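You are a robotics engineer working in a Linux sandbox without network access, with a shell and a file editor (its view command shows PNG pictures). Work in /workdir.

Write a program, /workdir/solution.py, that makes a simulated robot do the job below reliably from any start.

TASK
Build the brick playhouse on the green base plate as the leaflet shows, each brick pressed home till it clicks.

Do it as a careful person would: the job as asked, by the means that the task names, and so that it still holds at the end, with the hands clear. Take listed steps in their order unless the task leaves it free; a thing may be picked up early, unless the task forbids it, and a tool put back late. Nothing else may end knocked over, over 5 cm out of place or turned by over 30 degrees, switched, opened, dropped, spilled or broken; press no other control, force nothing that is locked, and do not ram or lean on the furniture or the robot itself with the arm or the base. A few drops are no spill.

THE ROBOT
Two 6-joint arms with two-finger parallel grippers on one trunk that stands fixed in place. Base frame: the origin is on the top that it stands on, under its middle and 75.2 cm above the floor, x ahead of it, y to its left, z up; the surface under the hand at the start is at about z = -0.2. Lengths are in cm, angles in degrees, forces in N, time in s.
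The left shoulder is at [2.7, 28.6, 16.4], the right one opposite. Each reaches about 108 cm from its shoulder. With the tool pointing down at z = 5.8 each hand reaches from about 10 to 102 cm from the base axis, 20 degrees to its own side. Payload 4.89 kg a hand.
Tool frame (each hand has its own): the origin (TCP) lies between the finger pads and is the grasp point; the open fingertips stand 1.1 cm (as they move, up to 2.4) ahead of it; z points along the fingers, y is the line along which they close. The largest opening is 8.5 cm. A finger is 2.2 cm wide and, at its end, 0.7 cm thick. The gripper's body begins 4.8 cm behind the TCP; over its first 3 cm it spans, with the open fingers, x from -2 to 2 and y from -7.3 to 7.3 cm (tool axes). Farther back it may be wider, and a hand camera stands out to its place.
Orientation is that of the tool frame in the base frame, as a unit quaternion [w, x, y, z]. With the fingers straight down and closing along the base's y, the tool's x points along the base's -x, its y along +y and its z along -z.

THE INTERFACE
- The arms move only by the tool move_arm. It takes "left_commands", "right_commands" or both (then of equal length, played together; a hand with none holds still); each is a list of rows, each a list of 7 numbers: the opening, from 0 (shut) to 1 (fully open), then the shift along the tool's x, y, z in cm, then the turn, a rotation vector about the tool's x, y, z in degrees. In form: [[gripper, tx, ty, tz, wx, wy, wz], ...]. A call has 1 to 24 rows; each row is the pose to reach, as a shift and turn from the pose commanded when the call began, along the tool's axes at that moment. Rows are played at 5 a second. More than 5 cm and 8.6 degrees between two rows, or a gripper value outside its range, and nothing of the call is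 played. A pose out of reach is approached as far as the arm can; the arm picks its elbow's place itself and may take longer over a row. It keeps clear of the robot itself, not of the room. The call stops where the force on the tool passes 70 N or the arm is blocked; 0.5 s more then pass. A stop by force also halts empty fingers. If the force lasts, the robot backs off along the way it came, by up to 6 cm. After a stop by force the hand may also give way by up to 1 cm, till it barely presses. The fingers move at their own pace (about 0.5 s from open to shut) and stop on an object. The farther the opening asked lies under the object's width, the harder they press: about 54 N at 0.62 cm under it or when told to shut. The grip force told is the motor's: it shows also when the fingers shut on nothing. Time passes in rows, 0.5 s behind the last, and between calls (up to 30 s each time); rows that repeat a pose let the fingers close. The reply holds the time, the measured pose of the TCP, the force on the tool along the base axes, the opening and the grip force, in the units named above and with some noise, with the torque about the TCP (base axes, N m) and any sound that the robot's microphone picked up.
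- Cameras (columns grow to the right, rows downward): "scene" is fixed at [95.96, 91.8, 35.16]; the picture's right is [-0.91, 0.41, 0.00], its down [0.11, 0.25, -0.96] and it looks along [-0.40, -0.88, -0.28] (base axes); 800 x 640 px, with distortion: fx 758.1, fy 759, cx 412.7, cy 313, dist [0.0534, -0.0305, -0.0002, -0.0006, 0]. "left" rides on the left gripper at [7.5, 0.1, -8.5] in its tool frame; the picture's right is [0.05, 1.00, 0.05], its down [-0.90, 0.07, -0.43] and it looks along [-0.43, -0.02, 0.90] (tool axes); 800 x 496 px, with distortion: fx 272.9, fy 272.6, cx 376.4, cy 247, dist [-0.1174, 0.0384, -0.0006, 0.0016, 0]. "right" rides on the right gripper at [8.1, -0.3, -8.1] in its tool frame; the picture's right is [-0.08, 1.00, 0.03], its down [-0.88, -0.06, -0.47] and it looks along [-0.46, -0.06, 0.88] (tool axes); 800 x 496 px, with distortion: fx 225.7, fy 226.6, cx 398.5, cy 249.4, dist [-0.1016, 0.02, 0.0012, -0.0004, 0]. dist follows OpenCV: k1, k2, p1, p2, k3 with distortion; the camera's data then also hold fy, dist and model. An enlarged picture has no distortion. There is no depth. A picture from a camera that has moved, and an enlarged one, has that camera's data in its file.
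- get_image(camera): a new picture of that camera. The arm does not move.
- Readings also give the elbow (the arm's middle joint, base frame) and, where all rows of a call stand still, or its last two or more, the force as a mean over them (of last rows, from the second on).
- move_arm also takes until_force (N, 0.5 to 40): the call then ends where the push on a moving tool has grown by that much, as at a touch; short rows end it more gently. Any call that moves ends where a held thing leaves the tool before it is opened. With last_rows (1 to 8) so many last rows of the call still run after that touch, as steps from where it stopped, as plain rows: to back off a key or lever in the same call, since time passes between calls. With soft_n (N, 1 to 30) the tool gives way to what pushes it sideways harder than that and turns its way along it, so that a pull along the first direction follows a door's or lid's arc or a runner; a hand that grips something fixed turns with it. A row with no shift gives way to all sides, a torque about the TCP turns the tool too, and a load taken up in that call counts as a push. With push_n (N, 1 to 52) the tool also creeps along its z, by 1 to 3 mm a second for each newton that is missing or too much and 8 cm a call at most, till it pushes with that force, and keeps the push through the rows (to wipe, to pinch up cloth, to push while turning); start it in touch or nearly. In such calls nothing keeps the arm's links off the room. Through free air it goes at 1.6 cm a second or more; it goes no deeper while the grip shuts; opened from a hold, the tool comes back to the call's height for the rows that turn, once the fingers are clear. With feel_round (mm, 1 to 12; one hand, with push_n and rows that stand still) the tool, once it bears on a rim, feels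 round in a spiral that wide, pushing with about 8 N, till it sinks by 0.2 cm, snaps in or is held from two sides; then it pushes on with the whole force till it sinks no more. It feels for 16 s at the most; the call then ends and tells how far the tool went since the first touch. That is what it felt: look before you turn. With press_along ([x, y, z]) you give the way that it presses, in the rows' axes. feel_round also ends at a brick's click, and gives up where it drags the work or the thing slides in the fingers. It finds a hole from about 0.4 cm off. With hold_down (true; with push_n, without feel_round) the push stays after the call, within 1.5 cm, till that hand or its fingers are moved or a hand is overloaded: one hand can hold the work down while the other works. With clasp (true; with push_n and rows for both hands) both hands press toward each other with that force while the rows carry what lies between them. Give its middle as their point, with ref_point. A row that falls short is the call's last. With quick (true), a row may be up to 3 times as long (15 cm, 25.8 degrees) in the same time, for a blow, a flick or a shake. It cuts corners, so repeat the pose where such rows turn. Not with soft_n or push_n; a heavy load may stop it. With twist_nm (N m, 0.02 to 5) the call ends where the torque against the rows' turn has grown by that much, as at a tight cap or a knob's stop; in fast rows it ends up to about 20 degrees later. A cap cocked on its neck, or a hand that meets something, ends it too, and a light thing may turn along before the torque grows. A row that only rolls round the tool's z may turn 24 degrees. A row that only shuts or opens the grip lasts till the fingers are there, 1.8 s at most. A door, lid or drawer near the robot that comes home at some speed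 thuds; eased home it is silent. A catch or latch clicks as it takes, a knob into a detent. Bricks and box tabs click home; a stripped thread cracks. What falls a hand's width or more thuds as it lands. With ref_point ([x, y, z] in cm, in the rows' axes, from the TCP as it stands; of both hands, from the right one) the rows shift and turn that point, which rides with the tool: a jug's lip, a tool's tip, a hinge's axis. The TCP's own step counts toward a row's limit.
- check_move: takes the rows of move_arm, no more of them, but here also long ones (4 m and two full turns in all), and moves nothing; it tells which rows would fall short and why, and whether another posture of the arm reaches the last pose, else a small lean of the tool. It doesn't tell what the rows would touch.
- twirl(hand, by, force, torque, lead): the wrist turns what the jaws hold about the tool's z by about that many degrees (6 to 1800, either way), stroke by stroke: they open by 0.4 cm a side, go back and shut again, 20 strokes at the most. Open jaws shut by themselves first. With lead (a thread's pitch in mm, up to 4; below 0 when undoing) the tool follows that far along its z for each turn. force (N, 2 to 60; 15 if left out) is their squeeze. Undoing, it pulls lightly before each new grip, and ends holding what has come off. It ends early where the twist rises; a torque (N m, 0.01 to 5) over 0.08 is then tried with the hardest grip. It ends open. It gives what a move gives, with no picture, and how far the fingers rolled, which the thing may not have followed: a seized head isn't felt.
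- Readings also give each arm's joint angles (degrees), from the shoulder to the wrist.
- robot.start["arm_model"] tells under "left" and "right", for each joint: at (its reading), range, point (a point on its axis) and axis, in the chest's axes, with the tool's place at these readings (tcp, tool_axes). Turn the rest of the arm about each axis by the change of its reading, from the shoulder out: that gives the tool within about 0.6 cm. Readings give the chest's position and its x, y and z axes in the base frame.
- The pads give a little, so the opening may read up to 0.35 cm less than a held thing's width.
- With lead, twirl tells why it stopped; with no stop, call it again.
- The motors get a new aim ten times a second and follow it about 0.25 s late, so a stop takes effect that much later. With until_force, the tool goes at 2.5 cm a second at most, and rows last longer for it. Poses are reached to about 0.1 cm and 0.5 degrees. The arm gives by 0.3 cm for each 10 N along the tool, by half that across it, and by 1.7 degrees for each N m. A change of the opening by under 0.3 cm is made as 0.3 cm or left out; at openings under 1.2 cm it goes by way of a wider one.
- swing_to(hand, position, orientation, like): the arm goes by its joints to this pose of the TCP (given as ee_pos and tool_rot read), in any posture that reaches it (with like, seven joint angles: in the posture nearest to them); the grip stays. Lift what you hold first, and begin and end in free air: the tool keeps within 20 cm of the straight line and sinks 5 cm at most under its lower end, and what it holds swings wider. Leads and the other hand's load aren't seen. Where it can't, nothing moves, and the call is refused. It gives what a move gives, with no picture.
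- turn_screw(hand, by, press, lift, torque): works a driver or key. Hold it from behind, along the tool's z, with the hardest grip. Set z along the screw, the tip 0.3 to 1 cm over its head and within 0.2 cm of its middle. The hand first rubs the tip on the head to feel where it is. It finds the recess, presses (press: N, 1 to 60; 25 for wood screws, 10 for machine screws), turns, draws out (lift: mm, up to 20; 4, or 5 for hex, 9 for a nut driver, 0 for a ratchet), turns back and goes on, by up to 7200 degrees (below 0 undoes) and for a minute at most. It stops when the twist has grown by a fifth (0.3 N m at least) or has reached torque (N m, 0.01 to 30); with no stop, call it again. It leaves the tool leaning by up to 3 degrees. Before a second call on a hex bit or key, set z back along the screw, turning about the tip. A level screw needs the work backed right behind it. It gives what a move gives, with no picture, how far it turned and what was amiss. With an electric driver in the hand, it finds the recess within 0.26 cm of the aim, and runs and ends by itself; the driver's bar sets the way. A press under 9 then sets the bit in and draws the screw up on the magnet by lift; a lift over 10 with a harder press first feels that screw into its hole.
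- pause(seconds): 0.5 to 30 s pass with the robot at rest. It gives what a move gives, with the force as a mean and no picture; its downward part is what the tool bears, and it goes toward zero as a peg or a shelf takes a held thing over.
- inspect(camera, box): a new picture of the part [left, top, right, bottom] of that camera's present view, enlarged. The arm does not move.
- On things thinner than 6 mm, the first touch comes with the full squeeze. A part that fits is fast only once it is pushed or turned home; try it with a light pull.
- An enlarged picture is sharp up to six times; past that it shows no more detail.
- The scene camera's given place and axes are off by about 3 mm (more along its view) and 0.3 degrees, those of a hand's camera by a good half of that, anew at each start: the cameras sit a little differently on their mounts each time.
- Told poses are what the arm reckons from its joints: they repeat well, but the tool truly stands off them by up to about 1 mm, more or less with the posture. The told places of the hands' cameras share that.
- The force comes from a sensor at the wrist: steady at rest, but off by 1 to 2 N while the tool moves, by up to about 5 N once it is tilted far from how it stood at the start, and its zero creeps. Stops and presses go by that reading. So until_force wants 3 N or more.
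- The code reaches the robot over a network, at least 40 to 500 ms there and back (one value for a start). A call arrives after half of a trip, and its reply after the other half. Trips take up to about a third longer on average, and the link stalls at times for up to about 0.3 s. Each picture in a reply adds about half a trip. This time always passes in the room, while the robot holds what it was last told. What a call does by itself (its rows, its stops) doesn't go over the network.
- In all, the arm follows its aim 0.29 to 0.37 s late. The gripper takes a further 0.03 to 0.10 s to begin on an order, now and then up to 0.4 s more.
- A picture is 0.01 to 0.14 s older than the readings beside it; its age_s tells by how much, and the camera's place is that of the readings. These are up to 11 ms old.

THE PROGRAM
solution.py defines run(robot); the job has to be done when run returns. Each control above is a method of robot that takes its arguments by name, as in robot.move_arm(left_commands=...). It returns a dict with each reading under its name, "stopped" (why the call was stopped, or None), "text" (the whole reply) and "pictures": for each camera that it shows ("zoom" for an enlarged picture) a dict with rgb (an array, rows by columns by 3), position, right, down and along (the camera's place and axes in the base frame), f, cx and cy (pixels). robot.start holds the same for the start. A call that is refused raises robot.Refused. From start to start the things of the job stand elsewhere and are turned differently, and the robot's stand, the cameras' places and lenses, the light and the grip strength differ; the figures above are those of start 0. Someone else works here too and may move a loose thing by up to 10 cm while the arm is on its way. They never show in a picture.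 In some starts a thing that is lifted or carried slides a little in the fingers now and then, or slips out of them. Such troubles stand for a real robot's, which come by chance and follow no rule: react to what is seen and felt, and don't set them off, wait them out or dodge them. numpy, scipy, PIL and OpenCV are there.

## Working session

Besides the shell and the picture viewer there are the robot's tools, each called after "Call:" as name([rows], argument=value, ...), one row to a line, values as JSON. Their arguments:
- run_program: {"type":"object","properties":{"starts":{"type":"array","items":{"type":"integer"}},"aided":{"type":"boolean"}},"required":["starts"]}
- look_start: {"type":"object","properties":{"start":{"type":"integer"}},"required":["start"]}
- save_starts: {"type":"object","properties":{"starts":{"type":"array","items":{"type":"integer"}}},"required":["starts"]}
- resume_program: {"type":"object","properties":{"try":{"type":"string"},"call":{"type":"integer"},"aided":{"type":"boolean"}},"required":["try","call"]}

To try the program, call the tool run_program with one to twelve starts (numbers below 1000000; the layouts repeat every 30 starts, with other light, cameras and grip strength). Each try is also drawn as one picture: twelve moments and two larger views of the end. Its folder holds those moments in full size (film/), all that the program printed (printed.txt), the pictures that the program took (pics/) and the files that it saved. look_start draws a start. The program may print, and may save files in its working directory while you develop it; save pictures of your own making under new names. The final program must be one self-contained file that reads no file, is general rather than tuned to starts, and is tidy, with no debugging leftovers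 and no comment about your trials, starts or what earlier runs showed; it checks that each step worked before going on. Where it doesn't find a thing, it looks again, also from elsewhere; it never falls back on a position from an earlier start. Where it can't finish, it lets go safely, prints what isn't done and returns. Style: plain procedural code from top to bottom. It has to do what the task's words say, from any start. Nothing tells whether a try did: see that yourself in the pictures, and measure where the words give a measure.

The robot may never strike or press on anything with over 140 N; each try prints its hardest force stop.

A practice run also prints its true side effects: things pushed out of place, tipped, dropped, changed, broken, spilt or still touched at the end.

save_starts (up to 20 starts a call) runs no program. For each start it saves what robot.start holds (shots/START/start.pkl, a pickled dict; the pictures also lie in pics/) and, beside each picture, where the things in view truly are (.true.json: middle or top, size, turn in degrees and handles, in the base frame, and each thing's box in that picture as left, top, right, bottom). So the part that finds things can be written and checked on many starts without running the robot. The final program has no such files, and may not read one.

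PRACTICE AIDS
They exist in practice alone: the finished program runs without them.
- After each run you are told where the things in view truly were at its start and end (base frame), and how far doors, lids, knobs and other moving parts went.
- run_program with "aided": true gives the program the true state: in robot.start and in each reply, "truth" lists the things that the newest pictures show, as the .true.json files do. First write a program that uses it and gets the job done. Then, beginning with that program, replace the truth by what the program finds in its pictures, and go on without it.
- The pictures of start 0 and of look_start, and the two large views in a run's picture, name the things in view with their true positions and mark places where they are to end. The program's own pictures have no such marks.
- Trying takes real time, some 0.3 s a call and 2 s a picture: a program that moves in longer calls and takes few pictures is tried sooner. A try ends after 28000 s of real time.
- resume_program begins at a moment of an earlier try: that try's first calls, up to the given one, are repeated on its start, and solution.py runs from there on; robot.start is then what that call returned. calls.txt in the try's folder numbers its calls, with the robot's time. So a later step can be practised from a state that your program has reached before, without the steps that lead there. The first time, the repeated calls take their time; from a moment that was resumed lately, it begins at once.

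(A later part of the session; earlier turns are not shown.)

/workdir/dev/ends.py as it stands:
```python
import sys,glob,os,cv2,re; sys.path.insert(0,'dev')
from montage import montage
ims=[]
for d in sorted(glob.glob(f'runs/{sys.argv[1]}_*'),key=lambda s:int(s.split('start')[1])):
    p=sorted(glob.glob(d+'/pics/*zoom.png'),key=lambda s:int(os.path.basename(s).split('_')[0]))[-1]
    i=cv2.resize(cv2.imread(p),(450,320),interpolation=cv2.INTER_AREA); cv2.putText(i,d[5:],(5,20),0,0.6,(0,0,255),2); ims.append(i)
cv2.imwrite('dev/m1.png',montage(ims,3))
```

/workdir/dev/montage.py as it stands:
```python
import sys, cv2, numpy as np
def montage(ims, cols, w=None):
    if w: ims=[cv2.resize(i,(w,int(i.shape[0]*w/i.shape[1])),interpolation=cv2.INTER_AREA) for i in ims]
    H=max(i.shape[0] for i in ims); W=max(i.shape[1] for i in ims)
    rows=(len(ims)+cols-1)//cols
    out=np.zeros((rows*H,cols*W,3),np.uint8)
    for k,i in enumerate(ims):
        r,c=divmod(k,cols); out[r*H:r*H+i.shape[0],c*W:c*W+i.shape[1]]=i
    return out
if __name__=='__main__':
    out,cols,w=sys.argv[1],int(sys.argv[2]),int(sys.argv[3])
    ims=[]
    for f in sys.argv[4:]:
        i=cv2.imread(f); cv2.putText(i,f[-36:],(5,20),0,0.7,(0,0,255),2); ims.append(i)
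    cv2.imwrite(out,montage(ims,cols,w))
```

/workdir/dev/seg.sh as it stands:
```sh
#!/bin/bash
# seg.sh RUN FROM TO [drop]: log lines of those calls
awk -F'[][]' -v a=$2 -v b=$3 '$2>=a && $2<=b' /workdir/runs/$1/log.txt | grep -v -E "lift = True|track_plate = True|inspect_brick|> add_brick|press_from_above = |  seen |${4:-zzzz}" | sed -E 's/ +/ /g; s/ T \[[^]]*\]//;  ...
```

```bash
cd /workdir && W=170 dev/seg.sh 022_start30 440 525; grep -c . runs/022_start30/log.txt; grep -n -i "pop" runs/0*_start*/log.txt | cut -c1-220 | head -20
```

```text
[442] take = True 
[442] seat_error = (53.884, [-5.39 -5.4 -5.39 -5.4 ]) 
[443] move r [ 61.65 -41.57 14.89]y2.7t[-0.1 0. ] F [0.0, -1.1, 0.4] gap 0.41 row 8 (right hand): the held thing left the tool
[443] seat_error = (45.568, [4.11 4.11 4.12 4.12]) 
[443] > lay_down (right, [ 63.03 -48.04 -0.24]y-179.7t[-0.2 -0.1])
[445] > find_again (right, roof slope, [ 61.65 -41.57 14.89])
[447] > track_down (view, roof slope)
[449] track_down = None 
[449] loose roof slope [ 60.87 -50.22 1.45]y168.2t[155. 0.2] q1.00 v32
[449] find_again = None 
[449] lay_down = None 
[449] None 
[449] > put_stand_back ()
[451] put_stand_back = False 
[451] > lay_better (roof slope [ 60.87 -50.22 1.45]y168.2t[155. 0.2] q1.00 v32, [-2.4 -2.4 6.4]y90.0t[0. 0.])
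[455] plan_lay = [ 54. -19. 1.97]y180.0t[65. 0.] 
[456] move r [ 61.87 -44.94 4.14]y78.0t[-0. 57.9] F [-3.4, -1.6, 3.1] gap 8.53
[458] move r [ 61.83 -45.7 3.76]y78.5t[ 0.1 58.2] F [-3.6, -1.3, 2.6] gap 5.73
[459] move r 4 [ 61.23 -48.31 2.1 ]y78.5t[ 0.2 58.1] F [-3.5, -1.5, 2.5] gap 5.73
[459] reach_round = True 
[460] move r [ 61.23 -48.3 2.11]y78.5t[ 0.2 58.1] F [-3.7, -1.3, 3.0] gap 4.76
[461] move r [ 61.21 -48.31 3.27]y78.5t[ 0.2 58.1] F [-3.6, -1.8, 2.3] gap 4.76
[462] take = True 
[462] > lay_down (right, [ 54. -19. 1.97]y180.0t[65. 0.])
[463] move r [ 54.03 -19.62 6.96]y90.0t[ -0.2 -31.9] F [3.1, -0.1, -2.3] gap 4.76
[464] move r 4 [ 54.06 -19.7 4.76]y90.0t[ -0.2 -31.9] F [2.8, 0.0, -1.1] gap 4.76 row 17 
[466] move r [ 54.03 -22.07 8.52]y89.9t[ -0.1 -32.1] F [2.7, 0.3, -2.6] gap 5.36
[466] > find_again (right, roof slope, [ 54.06 -19.7 4.76])
[468] find_again = None 
[468] lay_down = None 
[468] lay_better = True 
[468] pick(right roof slope [ 54.02 -19.87 0.64]y179.9t[ 1.1 -0.4] q0.91 v42 tips[-0.8 1.6 2.04]y180.0t[0. 0.] w0.9 gap1.5 c3.7) 
[471] pick(right roof slope [ 54.1 -19.86 0.48]y179.8t[0.7 1.1] q0.93 v42 tips[-0.8 1.6 2.04]y180.0t[0. 0.] w0.9 gap1.5 c3.7) 
[475] move r 4 [ 54.91 -21.4 4.92]y-0.3t[ 0.3 -0.1] F [0.4, -0.1, 1.4] gap 1.48 row 15 
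[476] reach_round = True 
[479] take = True 
[479] seat_error = (24.278, [-4.51 -4.53 -4.51 -4.53]) 
[481] find_under_hand = q0.79 gap0.92[-0.82 1.62 -4.44]y-179.8t[0.3 0.3]
[481] seat_error = (0.300, [3.35 3.37 3.32 3.34]) 
[482] move r 5 [49.55 2.46 10.97]y17.2t[0.4 0.1] F [0.5, -0.4, 2.6] gap 0.92
[483] find_under_hand = q0.74 gap0.92[-0.83 1.6 -4.43]y-179.9t[0.1 0.2]
[483] seat_error = (0.034, [0.32 0.3 0.32 0.3 ]) 
[483] seat_error = (0.010, [0.39 0.37 0.39 0.37]) 
[487] find_under_hand = q1.00 gap8.53[-0.79 1.5 -8.81]y179.5t[-0.3 0.5]
[487] seat_error = (0.037, [0.32 0.28 0.31 0.28]) 
[487] > press_from_above (right, roof slope, [-2.4 -2.4 6.4]y90.0t[0. 0.], [48.36 3.63 6.52]y-163.3t[-0.4 0.2])
[489] move r 5 [48.25 4.6 10.35]y16.7t[-0. -0.2] F [0.1, 0.4, 1.5] gap 0.0 row 14 
[490] move r [48.23 4.55 10.34]y16.7t[-0. -0.2] F [-1.3, -1.3, 7.6] gap 0.0
[491] move r [48.21 4.58 10.24]y16.7t[ 0.1 -0.4] F [-0.6, 2.2, 11.5] gap 0.0
[492] move r [48.23 4.53 10.04]y16.8t[ 0.1 -0.4] F [-0.5, -0.7, 10.3] gap 0.0 heard: click
[493] move r [48.23 4.53 10.03]y16.8t[-0.1 -0.5] F [0.2, -1.0, 18.0] gap 0.0
[494] move r [48.23 4.53 10.02]y16.8t[-0.1 -0.5] F [-1.0, -2.1, 24.7] gap 0.0
[495] move r [48.23 4.53 10.01]y16.8t[-0.2 -0.4] F [-2.9, -3.3, 31.7] gap 0.0
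[496] press = True 
[499] find_under_hand = q1.00 gap8.48[-0.14 -0.92 -8.35]y-179.9t[-0.1 0.1]
[499] seat_error = (0.034, [-0.03 -0.04 -0.05 -0.06]) 
[499] add_brick = True 
[499] === brick 16 t 795.2 real 994
[499] pick(right grey 2x2 [ 52.16 -33.88 0.51]y3.4t[-0.4 -0. ] q0.98 v34 tips[-0. 0. 0.92]y180.0t[0. 0.] w3.2 gap4.2 c-0.6) 
[502] pick(right grey 2x2 [ 52.12 -33.85 0.48]y3.4t[-0.3 0.3] q0.99 v34 tips[-0. 0. 0.92]y180.0t[0. 0.] w3.2 gap4.2 c-0.6) 
[506] move r 4 [ 52.21 -33.8 3.83]y-86.4t[-0.1 0.7] F [0.5, -0.6, 1.0] gap 4.2
[506] reach_round = True 
[509] take = True 
[509] seat_error = (34.478, [-6.46 -6.45 -6.42 -6.41]) 
[511] find_under_hand = q0.95 gap3.16[ 0.15 0.01 -3.27]y-179.8t[0.1 1.6]
[511] seat_error = (0.234, [1.93 1.94 1.85 1.86]) 
[512] move r 5 [43.66 -0.36 11.83]y-73.6t[0.2 1. ] F [0.7, -0.2, 1.1] gap 3.16 row 13 
[513] find_under_hand = q0.96 gap3.16[ 0.09 0.03 -3.31]y180.0t[0. 1.6]
[513] seat_error = (0.107, [0.39 0.38 0.36 0.36]) 
[513] seat_error = (0.104, [0.4 0.39 0.37 0.36]) 
[514] move r 5 [43.63 -0.31 11.82]y-73.6t[-0. 1.4] F [0.2, -0.2, 1.5] gap 3.16 row 11 
[515] find_under_hand = q0.96 gap3.16[ 0.09 -0.01 -3.33]y179.9t[0.2 1.5]
[515] seat_error = (0.011, [0.36 0.38 0.36 0.38]) 
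[515] seat_error = (0.017, [0.37 0.39 0.37 0.39]) 
[516] move r [43.62 -0.32 11.82]y-73.6t[0.1 1.4] F [-0.5, 1.3, 7.9] gap 3.16
[517] move r [43.63 -0.31 11.82]y-73.7t[0. 1.3] F [-1.1, 0.9, 14.8] gap 3.16
[518] move r [43.62 -0.29 11.81]y-73.6t[0.1 1. ] F [-0.9, -1.4, 21.8] gap 3.16
[519] move r [43.6 -0.29 11.71]y-73.6t[0. 0.9] F [0.5, -0.4, -1.8] gap 3.16 heard: click, pop, pop
[519] press = False 
[519] seat_error = (0.169, [0.48 0.49 0.45 0.46]) 
[520] move r 5 [43.63 -0.43 11.53]y-73.0t[0.2 1.6] F [-0.6, -0.9, 4.1] gap 3.16
[521] find_under_hand = q0.97 gap3.16[ 0.13 0.04 -3.32]y-179.8t[0. 1.8]
[521] seat_error = (0.068, [0.07 0.06 0.07 0.06]) 
[522] move r [43.64 -0.45 11.41]y-73.0t[0.3 1.7] F [-0.3, 0.5, 7.2] gap 3.16
[523] move r [43.64 -0.44 11.41]y-73.0t[0.2 1.6] F [-1.5, 0.6, 14.3] gap 3.16
[524] move r [43.64 -0.43 11.4 ]y-73.0t[0.2 1.3] F [-0.6, -1.2, 21.7] gap 3.16 heard: click
[525] press = True 
1263
runs/014_start1/log.txt:363:[319]     move r 5 [64.27 -1.95  9.9 ]y21.0t[ 0.2 -1.7] F [0.3, 0.1, 0.8] T [0.01, 0.08, -0.01] gap 4.76 heard: pop stopped in row 12 
runs/015_start8/log.txt:144:[149]       move r [45.77 -0.77  8.34]y-178.3t[-0.  -0.1] F [-1.0, -1.5, 3.8] T [-0.01, 0.11, -0.03] gap 0.0 heard: pop
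runs/015_start8/log.txt:493:[430]      move r [ 62.17 -28.6    7.73]y-83.3t[-4.7  0.6] F [1.6, -0.2, 3.7] T [0.05, 0.17, -0.04] gap 8.32 heard: pop stops so far: 2, the hardest at 86 N stopped in row 5 (right hand): the 
runs/016_start5/log.txt:125:[134]      move r [58.86 -6.38  6.81]y-97.9t[0.6 0.1] F [0.7, 1.3, 9.6] T [-0.08, 0.13, 0.01] gap 3.17 heard: click, pop
runs/018_start10/log.txt:400:[361]      move r [53.14 -3.02  9.61]y34.7t[ 0.3 -0.8] F [1.1, -0.9, 14.2] T [0.07, 0.08, -0.02] gap 4.76 heard: pop
runs/018_start9/log.txt:493:[462]      move l [ 55.63 -14.83  11.55]y-6.2t[ 0.2 -0.7] F [-0.6, -0.5, -2.2] T [0.03, -0.09, 0.0] gap 3.16 heard: click, pop
runs/020_start22/log.txt:378:[349]      move r [57.06  2.8   8.93]y-13.7t[ 0.2 -0.3] F [-2.2, 0.3, 17.3] T [-0.19, -0.01, -0.01] gap 4.76 heard: pop
runs/022_start30/log.txt:567:[519]      move r [43.6  -0.29 11.71]y-73.6t[0.  0.9] F [0.5, -0.4, -1.8] T [0.02, 0.14, 0.0] gap 3.16 heard: click, pop, pop
```

```bash
cd /workdir && cat dev/debug_tail.py; cat dev/sum.py; python3 dev/sum.py 022 | cut -c1-260; python3 dev/ends.py 022
```

```text
# ======== development wrapper ========
import pickle as _pk, time as _tm, traceback as _tb
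np.set_printoptions(suppress=True, precision=2, linewidth=200)
_L = open('log.txt', 'w'); _N = {'calls': 0, 'depth': 0}
def _log(*a): print(f"[{_N['calls']}]", ' ' * _N['depth'], *a, file=_L); _L.flush()
def _f(x):
    if isinstance(x, np.ndarray) and x.shape == (4, 4):
        y = yaw_of(x); return f"{x[:3,3]}y{y:.1f}t{turn_of(turn(z=-y)@x)[:2].round(1)}"
    if isinstance(x, dict):
        if 'rgb' in x: return 'view'
        if 'tips' in x and 'quality' not in x['brick']: return 'pick'
        if 'tips' in x: return f"pick({x.get('hand')} {_f(x['brick'])} tips{_f(x['tips'])} w{x['width']:.1f} gap{x['gap']:.1f} c{x['cost']:.1f})"
        if 'quality' in x: return f"{x['kind']} {_f(x['pose'])} q{x['quality']:.2f} v{x.get('vivid',0):.0f}"
    if isinstance(x, (float, np.floating)): return f'{x:.3f}'
    if isinstance(x, (tuple, list)): return '(' + ', '.join(map(_f, x)) + ')'
    return str(x)
class _Robot:
    def __init__(s, r): s.r = r; s.start = r.start; s.Refused = r.Refused
    def __getattr__(s, n):
        def call(**kw):
            _N['calls'] += 1; r = getattr(s.r, n)(**kw)
            if n == 'move_arm':
                ex = [l[:18] if 'as much as was asked' in l else l[:160] for l in r['text'].split('\n') if not l.startswith(('hardest', 'stops so', 'left_', 'right_', 'chest', 'time', 'left j', 'right j'))]
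                h = 'left' if 'left_commands' in kw else 'right'; o = {k: v for k, v in kw.items() if 'commands' not in k}
                world['reading'] = r
                if ex or o or length(force_on(h)) > 3.5: _log('  move', h[0], *o.values(), _f(measured(h)), 'F', r[h + '_force'], 'T', r[h + '_torque'], 'gap', r[h + '_finger_gap'], *ex)
            return r
        return call
def _wrap(n, args=False):
    if n not in globals(): return
    g = globals()[n]
    def w(*a, **k):
        if args: _log('>', n, _f(a))
        _N['depth'] += 1
        try: r = g(*a, **k)
        finally: _N['depth'] -= 1
        if n == 'watch_stand':
            if not r or length((world['stand'] - _N.get('st', 0))[:3, 3]) > 0.7: _log(n, r, _f(world['stand'])); _N['st'] = world['stand']
            return r
        if n == 'seat_error':
            if _N.get('se') == _f(r): return r
            _N['se'] = _f(r)
        _log(n, '=', _f(r) if n != 'find_under_hand' or r is None else '', _f(world['plate']) if n in ('track_plate', 'calibrate') else '', _f(world[a[0]]['camera error']) if n == 'calibrate' else '', f"q{_N.get('q',0):.2f} gap{finger_gap(a[0])}" + (_f(inverse(measured(a[0])) @ r) if r is not None else '') if n == 'find_under_hand' else '')
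        if n == 'track_down':
            for b in world['loose']:
                if b['kind'] == a[1]: _log('  loose', _f(b))
        if n == 'survey':
            _log('missing', missing_kinds())
            for b in world['loose']: _log('  seen', _f(b))
        return r
    globals()[n] = w
for _n in 'calibrate find_plate survey choose_pick take find_under_hand track_plate seat_error press inspect_brick reach_round lift plan_lay watch_stand'.split(): _wrap(_n)
for _n in 'add_brick press_from_above lay_down find_again lay_better put_stand_back push_stand track_down'.split(): _wrap(_n, True)
_fb = fit_brick
def fit_brick(*a, **k):
    r = _fb(*a, **k); _N['q'] = r['quality']; return r
def _state(): return {k: ({a: (dict(b, rgb=np.zeros((496, 800, 0)), light=None, grey=None) if a == 'lens' else b) for a, b in v.items()} if k in HANDS else {a: b for a, b in v.items() if a != 'pictures'} if k == 'reading' else v) for k, v in world.items() if k != 'robot'}
_S = open('states.pkl', 'wb')
_lk = look
def look(hand, points):
    v = _lk(hand, points); _pk.dump(('look', _N['calls'], hand, v['pose'], v['focal'], v['centre'], _state()), _S); _S.flush(); return v
_ab = add_brick
def add_brick(*a):
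    _pk.dump(('brick', _N['calls'], _state()), _S); _S.flush(); _log('=== brick', len(world['built']), 't', world['reading']['time'], 'real %.0f' % (_tm.time() - _N['t0']))
    if len(world['built']) > _STOP: return False
    return _ab(*a)
_run = run
def run(robot):
    _N['t0'] = _tm.time(); robot = _Robot(robot)
    if _RESUME:
        _N['calls'], st = _pk.loads(_RESUME)
        globals()['set_up'] = lambda r: world.update(st, robot=r); globals()['prepare'] = lambda: True
    try: _run(robot)
    except Exception: _log(_tb.format_exc()); print(_tb.format_exc()[-700:])
    print('built', len(world['built']) - 1, 'real %.0f' % (_tm.time() - _N['t0']))
    if world['plate'] is not None:
        p = robot.get_image(camera='scene')['pictures']['scene']; u = project(make_view(p, camera_pose(p)), carry(world['plate'], mesh([-11, 11], [-8, 8], [0, 11])))
        robot.inspect(camera='scene', box=[int(x) for x in np.r_[np.maximum(u.min(0), 0), np.minimum(u.max(0), [800, 640])]])
"""sum.py RUN: one line per brick with the odd events"""
import sys,glob,re
for f in sorted(glob.glob(f'/workdir/runs/{sys.argv[1]}*/log.txt'),key=lambda s:int(re.search(r'start(\d+)',s)[1])):
    t=open(f).read(); parts=re.split(r'(?=\[\d+\] +=== brick)',t); out=[]
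    for p in parts:
        m=re.match(r'\[(\d+)\] +=== brick (\d+)',p); ev=[]
        n=len(re.findall(r'move . 5 .*gap (?!0\.0)',p))
        for pat,name in (('heard:[^\n]*pop','POP'),('heard:[^\n]*thud','THUD'),('left the tool','SLIP'),('> press_from_above','top'),('press = False','noclick'),('take = False','TAKEFAIL'),('> lay_down','LAY'),('> find_again','find'),('track_plate = False','NOPLATE'),('survey =','survey'),('calibrate = False','CALFAIL'),('find_under_hand = None','NOBRICK'),('Traceback','CRASH'),('> lay_better','RELAY'),('put_stand_back = True','STAND'),('leant','LEANT'),('> track_down','hunt'),('add_brick = False','FAILED'),('blocked','BLOCKED'),('short','SHORT')):
            c=len(re.findall(pat,p))
            if c and not (name=='survey' and not m and c==1): ev.append(name+(f'x{c}' if c>1 else ''))
        if n>3: ev.append(f'low{n}')
        if ev: out.append((f'b{m[2]}@{m[1]}' if m else 'prep')+':'+','.join(ev))
    F=max([float(x) for x in re.findall(r'F \[[^,]*,[^,]*, ([-\d.]+)\]',t)]+[0])
    print(f.split('/')[-2],'ok',t.count('add_brick = True'),'clicks',len(re.findall('heard:[^\n]*click',t)),'Fmax',F,' '.join(out))
022_start24 ok 19 clicks 19 Fmax 31.0 b12@327:TAKEFAIL b14@379:top,find,huntx3 b15@422:top b18@503:top b19@537:STAND
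022_start26 ok 19 clicks 19 Fmax 29.0 b8@222:LEANT b14@372:SLIP,top,LAY,find b15@420:top,LAY,find,RELAY b18@522:THUD,SLIPx2,noclick,LAYx5,findx5,RELAYx4,STANDx2,huntx4
022_start27 ok 19 clicks 19 Fmax 48.0 b13@363:noclick b14@394:top b15@426:top b16@458:noclick b19@541:STAND
022_start28 ok 19 clicks 19 Fmax 47.1 b6@180:top b9@273:SLIP,LAY,find b10@314:top b12@381:THUD,SLIP,LAY,find b14@448:top b15@481:top b16@514:noclick b17@542:noclick b18@576:noclick
022_start29 ok 19 clicks 19 Fmax 38.7 b10@273:LAY,find,RELAY,STAND b13@378:LEANTx2 b14@403:top b15@435:top b17@490:noclick b18@523:noclick,low4
022_start30 ok 19 clicks 20 Fmax 60.9 b11@294:THUD,SLIP,LAY,find b14@382:top b15@412:SLIP,top,LAYx3,findx3,RELAYx2,hunt b16@499:POP,topx19,noclickx3 b17@629:topx20 b18@769:topx21,noclickx2 b19@914:topx22
022_start31 ok 9 clicks 9 Fmax 37.9 prep:LEANTx2 b10@280:TAKEFAIL,LAYx18,findx19,NOPLATEx18,LEANTx3,FAILED
022_start32 ok 19 clicks 19 Fmax 29.9 b14@375:SLIP,top,LAY,find b15@423:top b17@478:noclick
```

View /workdir/dev/m1.png

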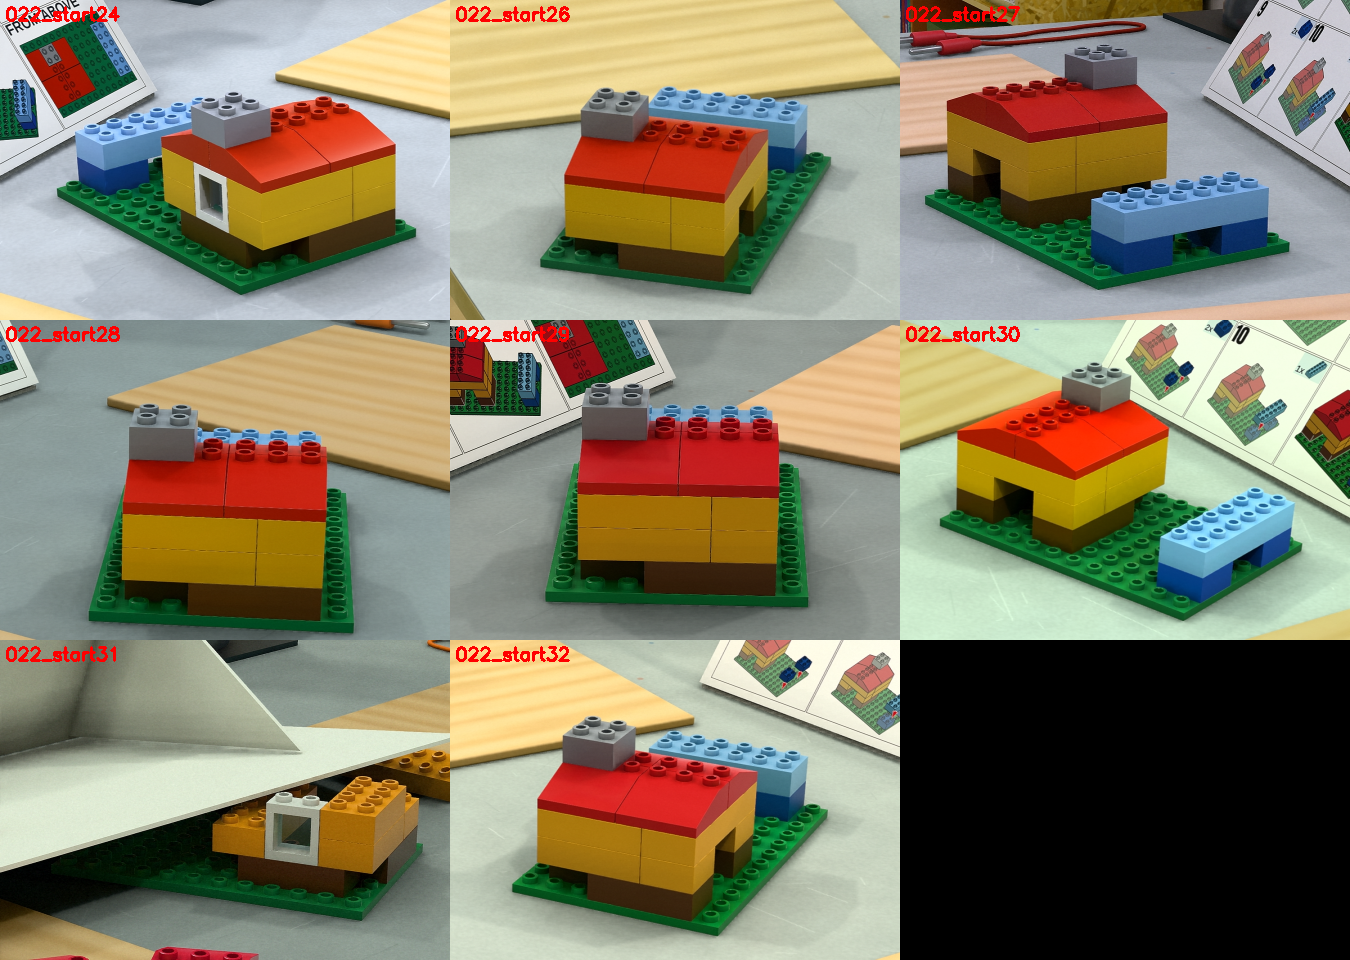

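```bash
cd /workdir && awk -F'[][]' '$2>=525 && $2<=640' runs/022_start30/log.txt | grep -E "press_from_above \(|heard|seat_error|press =|=== |add_brick" | cut -c1-150; sed -n '/^\[51[5-9]\]/p;/^\[52[0-9]\]/p' runs/022_start30/log.txt | grep track_plate
```

```text
[525]   press = True   
[529]   seat_error = (0.039, [-0.06 -0.05 -0.05 -0.05])   
[529]   > press_from_above (right, grey 2x2, [-4.8   3.2   8.32]y0.0t[0. 0.], [43.67 -0.45  8.07]y107.0t[ 0.1 -0.1])
[538]    press = True   
[541]   seat_error = (0.042, [-0.06 -0.05 -0.08 -0.08])   
[541]   > press_from_above (right, grey 2x2, [-4.8   3.2   8.32]y0.0t[0. 0.], [43.67 -0.44  8.05]y106.9t[0.2 0.4])
[550]    press = False   
[553]   seat_error = (0.040, [-0.07 -0.06 -0.09 -0.08])   
[553]   > press_from_above (right, grey 2x2, [-4.8   3.2   8.32]y0.0t[0. 0.], [43.68 -0.48  8.07]y107.0t[0.1 0.4])
[562]    press = False   
[563]   > press_from_above (right, roof slope, [-2.4 -2.4  6.4]y90.0t[0. 0.], [48.32  3.51  6.22]y-162.8t[ 0. -0.])
[575]    press = True   
[576]   > press_from_above (right, roof slope, [-7.2 -2.4  6.4]y-90.0t[0. 0.], [49.74 -1.08  6.22]y17.2t[-0.  0.])
[588]    press = True   
[589]   > press_from_above (right, roof slope, [-2.4  2.4  6.4]y90.0t[0. 0.], [43.74  2.09  6.22]y-162.8t[ 0. -0.])
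[601]    press = True   
[602]   > press_from_above (right, roof slope, [-7.2  2.4  6.4]y-90.0t[0. 0.], [45.16 -2.5   6.22]y17.2t[-0.  0.])
[614]    press = True   
[615]   > press_from_above (right, yellow 2x6, [-4.8  -3.2   4.48]y0.0t[0. 0.], [49.8   1.45  4.3 ]y107.2t[0. 0.])
[615]   > press_from_above (right, yellow 2x4, [-1.6   1.6   4.48]y90.0t[0. 0.], [44.26  3.09  4.3 ]y-162.8t[ 0. -0.])
[615]   > press_from_above (right, yellow 2x4, [-8.    1.6   4.48]y90.0t[0. 0.], [46.16 -3.03  4.3 ]y-162.8t[ 0. -0.])
[615]   > press_from_above (right, yellow 2x2, [-1.6  -3.2   2.56]y0.0t[0. 0.], [48.85  4.51  2.38]y107.2t[0. 0.])
[615]   > press_from_above (right, yellow 2x2, [-8.   -3.2   2.56]y0.0t[0. 0.], [50.74 -1.61  2.38]y107.2t[0. 0.])
[615]   > press_from_above (right, yellow 2x4, [-1.6   1.6   2.56]y90.0t[0. 0.], [44.26  3.09  2.38]y-162.8t[ 0. -0.])
[615]   > press_from_above (right, yellow 2x4, [-8.    1.6   2.56]y90.0t[0. 0.], [46.16 -3.03  2.38]y-162.8t[ 0. -0.])
[615]   > press_from_above (right, window, [-4.8   4.    2.56]y0.0t[0. 0.], [42.92 -0.68  2.38]y107.2t[0. 0.])
[615]   > press_from_above (right, brown 2x4, [-1.6  -1.6   0.64]y90.0t[0. 0.], [47.32  4.03  0.46]y-162.8t[ 0. -0.])
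[615]   > press_from_above (right, brown 2x4, [-8.   -1.6   0.64]y90.0t[0. 0.], [49.21 -2.08  0.46]y-162.8t[ 0. -0.])
[615]   > press_from_above (right, brown 2x4, [-4.8   3.2   0.64]y0.0t[0. 0.], [43.68 -0.44  0.46]y107.2t[0. 0.])
[617]   seat_error = (0.011, [-0.04 -0.05 -0.04 -0.05])   
[617]   > press_from_above (right, grey 2x2, [-4.8   3.2   8.32]y0.0t[0. 0.], [43.77 -0.45  8.09]y107.3t[-0.2  0.1])
[626]    press = True   
[629]   seat_error = (0.019, [-0.05 -0.05 -0.06 -0.06])   
[629]  add_brick = True   
[629]  === brick 17 t 985.5 real 1279
[629]  > add_brick (blue 2x2, [ 8.   -3.2   0.64]y0.0t[0. 0.])
[640]   seat_error = (36.113, [1.31 1.3  1.32 1.31])   
[515]   track_plate = True [45.31  5.18 -0.2 ]y106.7t[-0.   0.1]  
[521]   track_plate = True [45.31  5.14 -0.18]y107.2t[-0.   0.1]  
[529]    track_plate = True [45.31  5.12 -0.2 ]y107.2t[-0.  0.]  
```

```bash
cd /workdir && for a in "018_start9 458 476" "018_start10 356 385" "020_start22 345 372" "016_start5 130 146"; do echo "--- $a"; W=130 dev/seg.sh $a | grep -v -E "find_under|reach_round|pick\(|take ="; done; grep -h -o "heard:[a-z, ]*" runs/0*_start*/log.txt | sed 's/ stop.*//' | sort | uniq -c
```

```text
--- 018_start9 458 476
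[458] seat_error = (0.008, [0.37 0.37 0.34 0.35]) 
[458] seat_error = (0.014, [0.39 0.39 0.37 0.37]) 
[459] move l [ 55.69 -14.86 11.62]y-6.2t[ 0.2 -0.1] F [-1.0, -0.6, 10.3] gap 3.16
[460] move l [ 55.68 -14.86 11.61]y-6.2t[ 0.1 -0.3] F [-1.5, -0.4, 15.9] gap 3.16
[461] move l [ 55.68 -14.86 11.61]y-6.1t[ 0.1 -0.5] F [-3.6, 0.5, 21.6] gap 3.16
[462] move l [ 55.63 -14.83 11.55]y-6.2t[ 0.2 -0.7] F [-0.6, -0.5, -2.2] gap 3.16 heard: click, pop
[462] press = False 
[462] seat_error = (0.161, [0.5 0.51 0.43 0.44]) 
[463] move l 5 [ 55.87 -14.86 11.3 ]y-5.7t[0.3 0.5] F [-0.3, 0.2, -0.4] gap 3.16
[464] seat_error = (0.100, [0.09 0.11 0.06 0.07]) 
[465] move l [ 55.87 -14.87 11.26]y-5.7t[0.3 0.4] F [-1.5, 0.7, 4.9] gap 3.16
[466] move l [ 55.88 -14.86 11.17]y-5.7t[0.1 0.3] F [-0.4, 0.2, 8.0] gap 3.16 heard: click
[467] move l [ 55.87 -14.85 11.16]y-5.7t[0.1 0.1] F [0.4, -0.8, 14.8] gap 3.16
[468] press = True 
[472] seat_error = (0.067, [-0.06 -0.07 -0.07 -0.08]) 
[472] add_brick = True 
[472] === brick 17 t 788.2 real 1000
--- 018_start10 356 385
[357] seat_error = (0.120, [1.9 1.91 1.84 1.85]) 
[358] move r 5 [53.1 -3.03 9.64]y34.7t[ 0.4 -0.1] F [0.1, 0.3, 1.6] gap 4.76 row 13 
[359] seat_error = (0.025, [0.34 0.34 0.36 0.36]) 
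[359] seat_error = (0.048, [0.37 0.37 0.39 0.39]) 
[360] move r [53.14 -3.01 9.63]y34.7t[ 0.3 -0.3] F [-0.7, 0.3, 8.3] gap 4.76
[361] move r [53.14 -3.02 9.61]y34.7t[ 0.3 -0.8] F [1.1, -0.9, 14.2] gap 4.76 heard: pop
[362] move r [53.09 -3.09 9.39]y34.7t[ 0.3 -0.6] F [0.3, 0.5, 14.7] gap 4.76 heard: click
[363] move r [53.08 -3.09 9.28]y34.7t[ 0.2 -0.6] F [2.7, -0.6, 16.7] gap 4.76 heard: click
[364] move r [53.08 -3.07 9.26]y34.7t[ 0.2 -0.3] F [1.0, -0.7, 24.3] gap 4.76
[365] press = True 
[369] seat_error = (0.055, [-0.06 -0.09 -0.07 -0.1 ]) 
[369] add_brick = True 
[369] === brick 13 t 730.4 real 890
[376] move r 4 [ 49.41 -43.79 3.66]y105.0t[-0.1 0.1] F [0.5, 0.0, 0.8] gap 5.81
[379] seat_error = (37.080, [-4.35 -4.36 -4.36 -4.38]) 
[381] seat_error = (0.195, [3.23 3.28 3.24 3.29]) 
[382] move r 5 [48.14 -6.54 9.72]y34.9t[-0. 0.4] F [-0.2, 0.1, 2.1] gap 4.76 row 16 
[383] seat_error = (0.077, [0.39 0.41 0.38 0.4 ]) 
[383] seat_error = (0.068, [0.38 0.4 0.36 0.38]) 
[384] move r 5 [48.22 -6.54 9.66]y34.9t[-0. 0.4] F [0.5, 0.5, 3.7] gap 4.76
[385] seat_error = (0.041, [0.32 0.35 0.31 0.34]) 
[385] seat_error = (0.006, [0.37 0.4 0.36 0.39]) 
--- 020_start22 345 372
[345] seat_error = (0.073, [0.39 0.38 0.36 0.35]) 
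[345] seat_error = (0.080, [0.4 0.39 0.37 0.36]) 
[346] move r 5 [57.07 2.8 8.95]y-13.7t[0.1 0.2] F [-1.3, 0.3, 5.3] gap 4.76
[347] seat_error = (0.053, [0.38 0.38 0.38 0.39]) 
[347] seat_error = (0.051, [0.38 0.38 0.38 0.38]) 
[348] move r [57.06 2.81 8.93]y-13.7t[ 0.2 -0.3] F [-0.9, 1.1, 10.9] gap 4.76
[349] move r [57.06 2.8 8.93]y-13.7t[ 0.2 -0.3] F [-2.2, 0.3, 17.3] gap 4.76 heard: pop
[350] move r [57.08 2.8 8.95]y-13.7t[ 0.3 -0.3] F [-3.4, -1.1, 23.9] gap 4.76
[351] press = False 
[351] seat_error = (0.078, [0.48 0.42 0.52 0.46]) 
[352] move r 5 [57.17 2.73 8.89]y-13.8t[0.2 0.3] F [-0.8, 0.0, 5.6] gap 4.76 heard: click
[353] seat_error = (0.070, [0.28 0.31 0.29 0.32]) 
[353] seat_error = (0.014, [0.36 0.39 0.37 0.4 ]) 
[354] move r [57.17 2.74 8.87]y-13.8t[0.2 0.4] F [-2.3, -0.9, 12.3] gap 4.76
[355] move r [57.16 2.73 8.85]y-13.8t[0.3 0.2] F [-1.9, 0.0, 17.8] gap 4.76
[356] move r [57.12 2.72 8.83]y-13.8t[0.3 0.2] F [-3.4, -1.1, 24.4] gap 4.76
[357] move r [57.12 2.72 8.81]y-13.8t[0.5 0.1] F [-1.8, -0.2, 27.5] gap 4.76
[358] move r [57.12 2.73 8.53]y-13.8t[0.5 0.1] F [-2.5, 0.0, 30.4] gap 4.76
[359] move r [57.13 2.74 8.52]y-13.8t[0.2 0.1] F [-6.0, 1.6, 37.2] gap 4.76 heard: click
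[360] press = True 
[364] seat_error = (0.053, [-0.05 -0.04 -0.03 -0.03]) 
[364] add_brick = True 
[364] === brick 13 t 688.8 real 803
[371] move r 4 [ 50.89 -24.7 2.93]y-22.1t[0.2 0. ] F [0.1, 0.7, 0.7] gap 5.8
--- 016_start5 130 146
[130] seat_error = (0.041, [2.01 2.01 2.02 2.01]) 
[131] move r 5 [58.85 -6.37 7.09]y-97.9t[0.5 0. ] F [-0.6, 0.2, 3.3] gap 3.17
[132] seat_error = (0.037, [0.3 0.3 0.27 0.28]) 
[132] seat_error = (0.034, [0.39 0.4 0.36 0.37]) 
[133] move r [58.85 -6.37 6.84]y-97.9t[ 0.6 -0. ] F [-0.5, -0.3, 5.0] gap 3.17
[134] move r [58.86 -6.38 6.81]y-97.9t[0.6 0.1] F [0.7, 1.3, 9.6] gap 3.17 heard: click, pop
[135] move r [58.86 -6.38 6.81]y-97.9t[0.6 0.1] F [-0.7, 0.6, 16.4] gap 3.17 heard: click
[136] press = True 
[140] seat_error = (0.030, [ 0. 0.01 -0.01 -0.01]) 
[140] add_brick = True 
[140] === brick 5 t 232.0 real 296
    604 heard: click
      9 heard: click hardest press of base, trunk or arm so far
      2 heard: click, pop
      1 heard: click, pop, pop
      5 heard: pop
     11 heard: thud
      2 heard: thud, thud
```

```bash
cd /workdir && cat dev/replay.py dev/ed.py; ls runs | tr '\n' ' '; grep -h -A3 "> push_stand" runs/02*_start*/log.txt | grep -E "push_stand|move" | cut -c1-140 | head -40
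```

```text
exec(open('dev/common.py').read())
def states(run):
    f=open(glob.glob(f'runs/{run}*/**/states.pkl',recursive=True)[0],'rb')
    while True:
        try: yield pickle.load(f)
        except EOFError: return
_LC={}
def looks(run):
    d=glob.glob(f'runs/{run}*')[0]
    pics=sorted(glob.glob(d+'/pics/*zoom.png'),key=lambda s:int(os.path.basename(s).split('_')[0]))
    if run in _LC: return _LC[run]
    out=[]
    for e in [e for e in states(run) if e[0]=='look']:
        while pics:
            p=pics.pop(0); j=json.load(open(p[:-3]+'json'))
            if abs(j['f']-e[4][0])<1e-6 and abs(j['cx']-e[5][0])<1e-6: out.append((e,p)); break
    _LC[run]=out; return out
def at(run,call):
    e,p=min(looks(run),key=lambda t:abs(t[0][1]-call))
    world.clear(); world.update(e[6]); v=load(p); v['pose']=e[3]; v['focal']=e[4]; v['centre']=e[5]; v['file']=p
    return e[2],v
def tgt(k):
    _,kind,c,r,l,s=LEAFLET[k-1]; return kind,shift((c-6)*PITCH,(r-4)*PITCH,PLATE_HEIGHT+l*LAYER)@turn(z=s)
np.set_printoptions(legacy='1.25')
def sub(p,*pairs):
    p='/workdir/'+(p if '/' in p else 'src/'+p); s=open(p).read()
    for a,b in zip(pairs[::2],pairs[1::2]):
        assert s.count(a)==1,(s.count(a),a); s=s.replace(a,b)
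    open(p,'w').write(s)
def fn(p,name,text):
    """replace the top-level function `name` by text"""
    import re
    p='/workdir/'+(p if '/' in p else 'src/'+p); s=open(p).read()
    a=s.index('\ndef '+name+'(')+1; m=re.search(r'\n\n\n(?=\S)',s[a:]); b=a+m.end() if m else len(s)
    t=text.strip('\n'); open(p,'w').write(s[:a]+((t+('\n\n\n' if m else '\n\n')) if t else '')+s[b:])
003_start0 004_start0 005_start0 006_start0 007_start25 007_start3 007_start6 008_start0 009_start0 010_start1 011_start1 012_start1 013_start1 014_start1 014_start2 014_start4 015_start34 015_start5 015_start7 015_start8 016_start10 016_start34 016_start5 016_start7 016_start8 016_start9 017_start8 017_start9 018_start10 018_start11 018_start12 018_start13 018_start14 018_start15 018_start7 018_start9 019_start11 019_start13 019_start8 019_start9 020_start16 020_start17 020_start18 020_start19 020_start20 020_start21 020_start22 020_start23 021_start11 021_start20 021_start9 022_start24 022_start26 022_start27 022_start28 022_start29 022_start30 022_start31 022_start32 [441]    > push_stand ([ -2.6 -16.    4.5], [1 0 0], 4.706)
[443]       move r 25 [ 29.91 -24.73   7.  ]y99.2t[24.7 -0. ] F [8.4, -0.7, 9.0] T [0.18, 0.0, -0.11] gap 0.0
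[444]    push_stand = None   
[639]   > push_stand ([-2.6 16.   4.5], [1 0 0], 5.464)
[641]      move l 25 [27.47 22.51  6.83]y83.3t[24.9  0.2] F [3.7, -1.3, 6.0] T [0.11, -0.04, -0.07] gap 0.0
[642]   push_stand = None   
[513]    > push_stand ([-2.6 16.   4.5], [1 0 0], 3.858)
[515]       move l 25 [34.49 26.28  6.65]y77.2t[25.   0.2] F [0.7, 0.2, 0.8] T [-0.07, 0.03, 0.03] gap 0.0
[516]    push_stand = None   
[407]    > push_stand ([-2.6 16.   4.5], [1 0 0], 3.759)
[409]       move l 25 [30.94 20.29  6.91]y79.7t[24.5 -0. ] F [7.1, -0.6, 5.2] T [-0.12, 0.06, 0.1] gap 0.0
[410]    push_stand = None   
[142]   > push_stand ([ -2.6 -16.    4.5], [1 0 0], 3.293)
[144]      move r 25 [ 26.89 -25.52   6.66]y95.9t[25.  0.] F [2.1, 1.4, 1.5] T [-0.18, 0.11, 0.06] gap 0.0
[145]   push_stand = None   
[566]   > push_stand ([ -2.6 -16.    4.5], [1 0 0], 5.755)
[567]      move r [ 40.3  -22.4    6.69]y101.1t[25.1  0.2] F [2.6, 2.0, -1.4] T [-0.29, 0.39, 0.04] gap 0.0
[568]      move r 25 [ 29.34 -24.62   6.74]y101.1t[25.  0.] F [2.7, 2.1, -0.9] T [-0.29, 0.34, 0.03] gap 0.0
[569]   push_stand = None   
[563]    > push_stand ([-2.6 16.   4.5], [1 0 0], 3.644)
[565]       move l 25 [28.12 17.75  6.84]y76.6t[24.9  0. ] F [4.1, 0.1, 4.5] T [-0.24, 0.18, 0.13] gap 0.0
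[566]    push_stand = None   
[610]    > push_stand ([-2.6 16.   4.5], [1 0 0], 4.331)
[612]       move l 25 [28.25 18.46  6.82]y73.8t[25.   0.4] F [4.5, 1.6, 5.1] T [-0.34, 0.21, 0.18] gap 0.0
[613]    push_stand = None   
[570]   > push_stand ([-2.6 16.   4.5], [1 0 0], 3.095)
[572]      move l 25 [31.35 19.92  6.68]y81.6t[25.   0.1] F [-0.1, -0.1, -0.2] T [0.01, 0.0, -0.02] gap 0.0
[573]   push_stand = None   
[275]    > push_stand ([ -2.6 -16.    4.5], [1 0 0], 3.183)
[277]       move r 25 [ 23.46 -14.38   7.06]y87.4t[24.4 -0.1] F [10.1, -2.2, 8.7] T [0.13, 0.0, -0.16] gap 0.0
[278]    push_stand = None   
[1101]   > push_stand ([-2.6 16.   4.5], [1 0 0], 6.642)
[1103]      move l 25 [27.33 26.19  6.74]y91.0t[25.2  0. ] F [-0.4, -0.3, -2.2] T [0.01, 0.04, -0.02] gap 0.0
[1104]   push_stand = None   
[1106]   > push_stand ([-2.6 16.   4.5], [1 0 0], 6.642)
[1108]      move l 25 [27.38 26.21  6.63]y90.7t[24.8  0.2] F [-0.5, -1.1, -2.2] T [0.12, 0.03, -0.1] gap 0.0
[1109]   push_stand = None   
[1111]   > push_stand ([-2.6 16.   4.5], [1 0 0], 6.642)
[1113]      move l 25 [27.36 26.21  6.62]y90.9t[24.9  0. ] F [-1.6, -0.6, -2.2] T [0.06, -0.08, -0.09] gap 0.0
[1114]   push_stand = None   
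```

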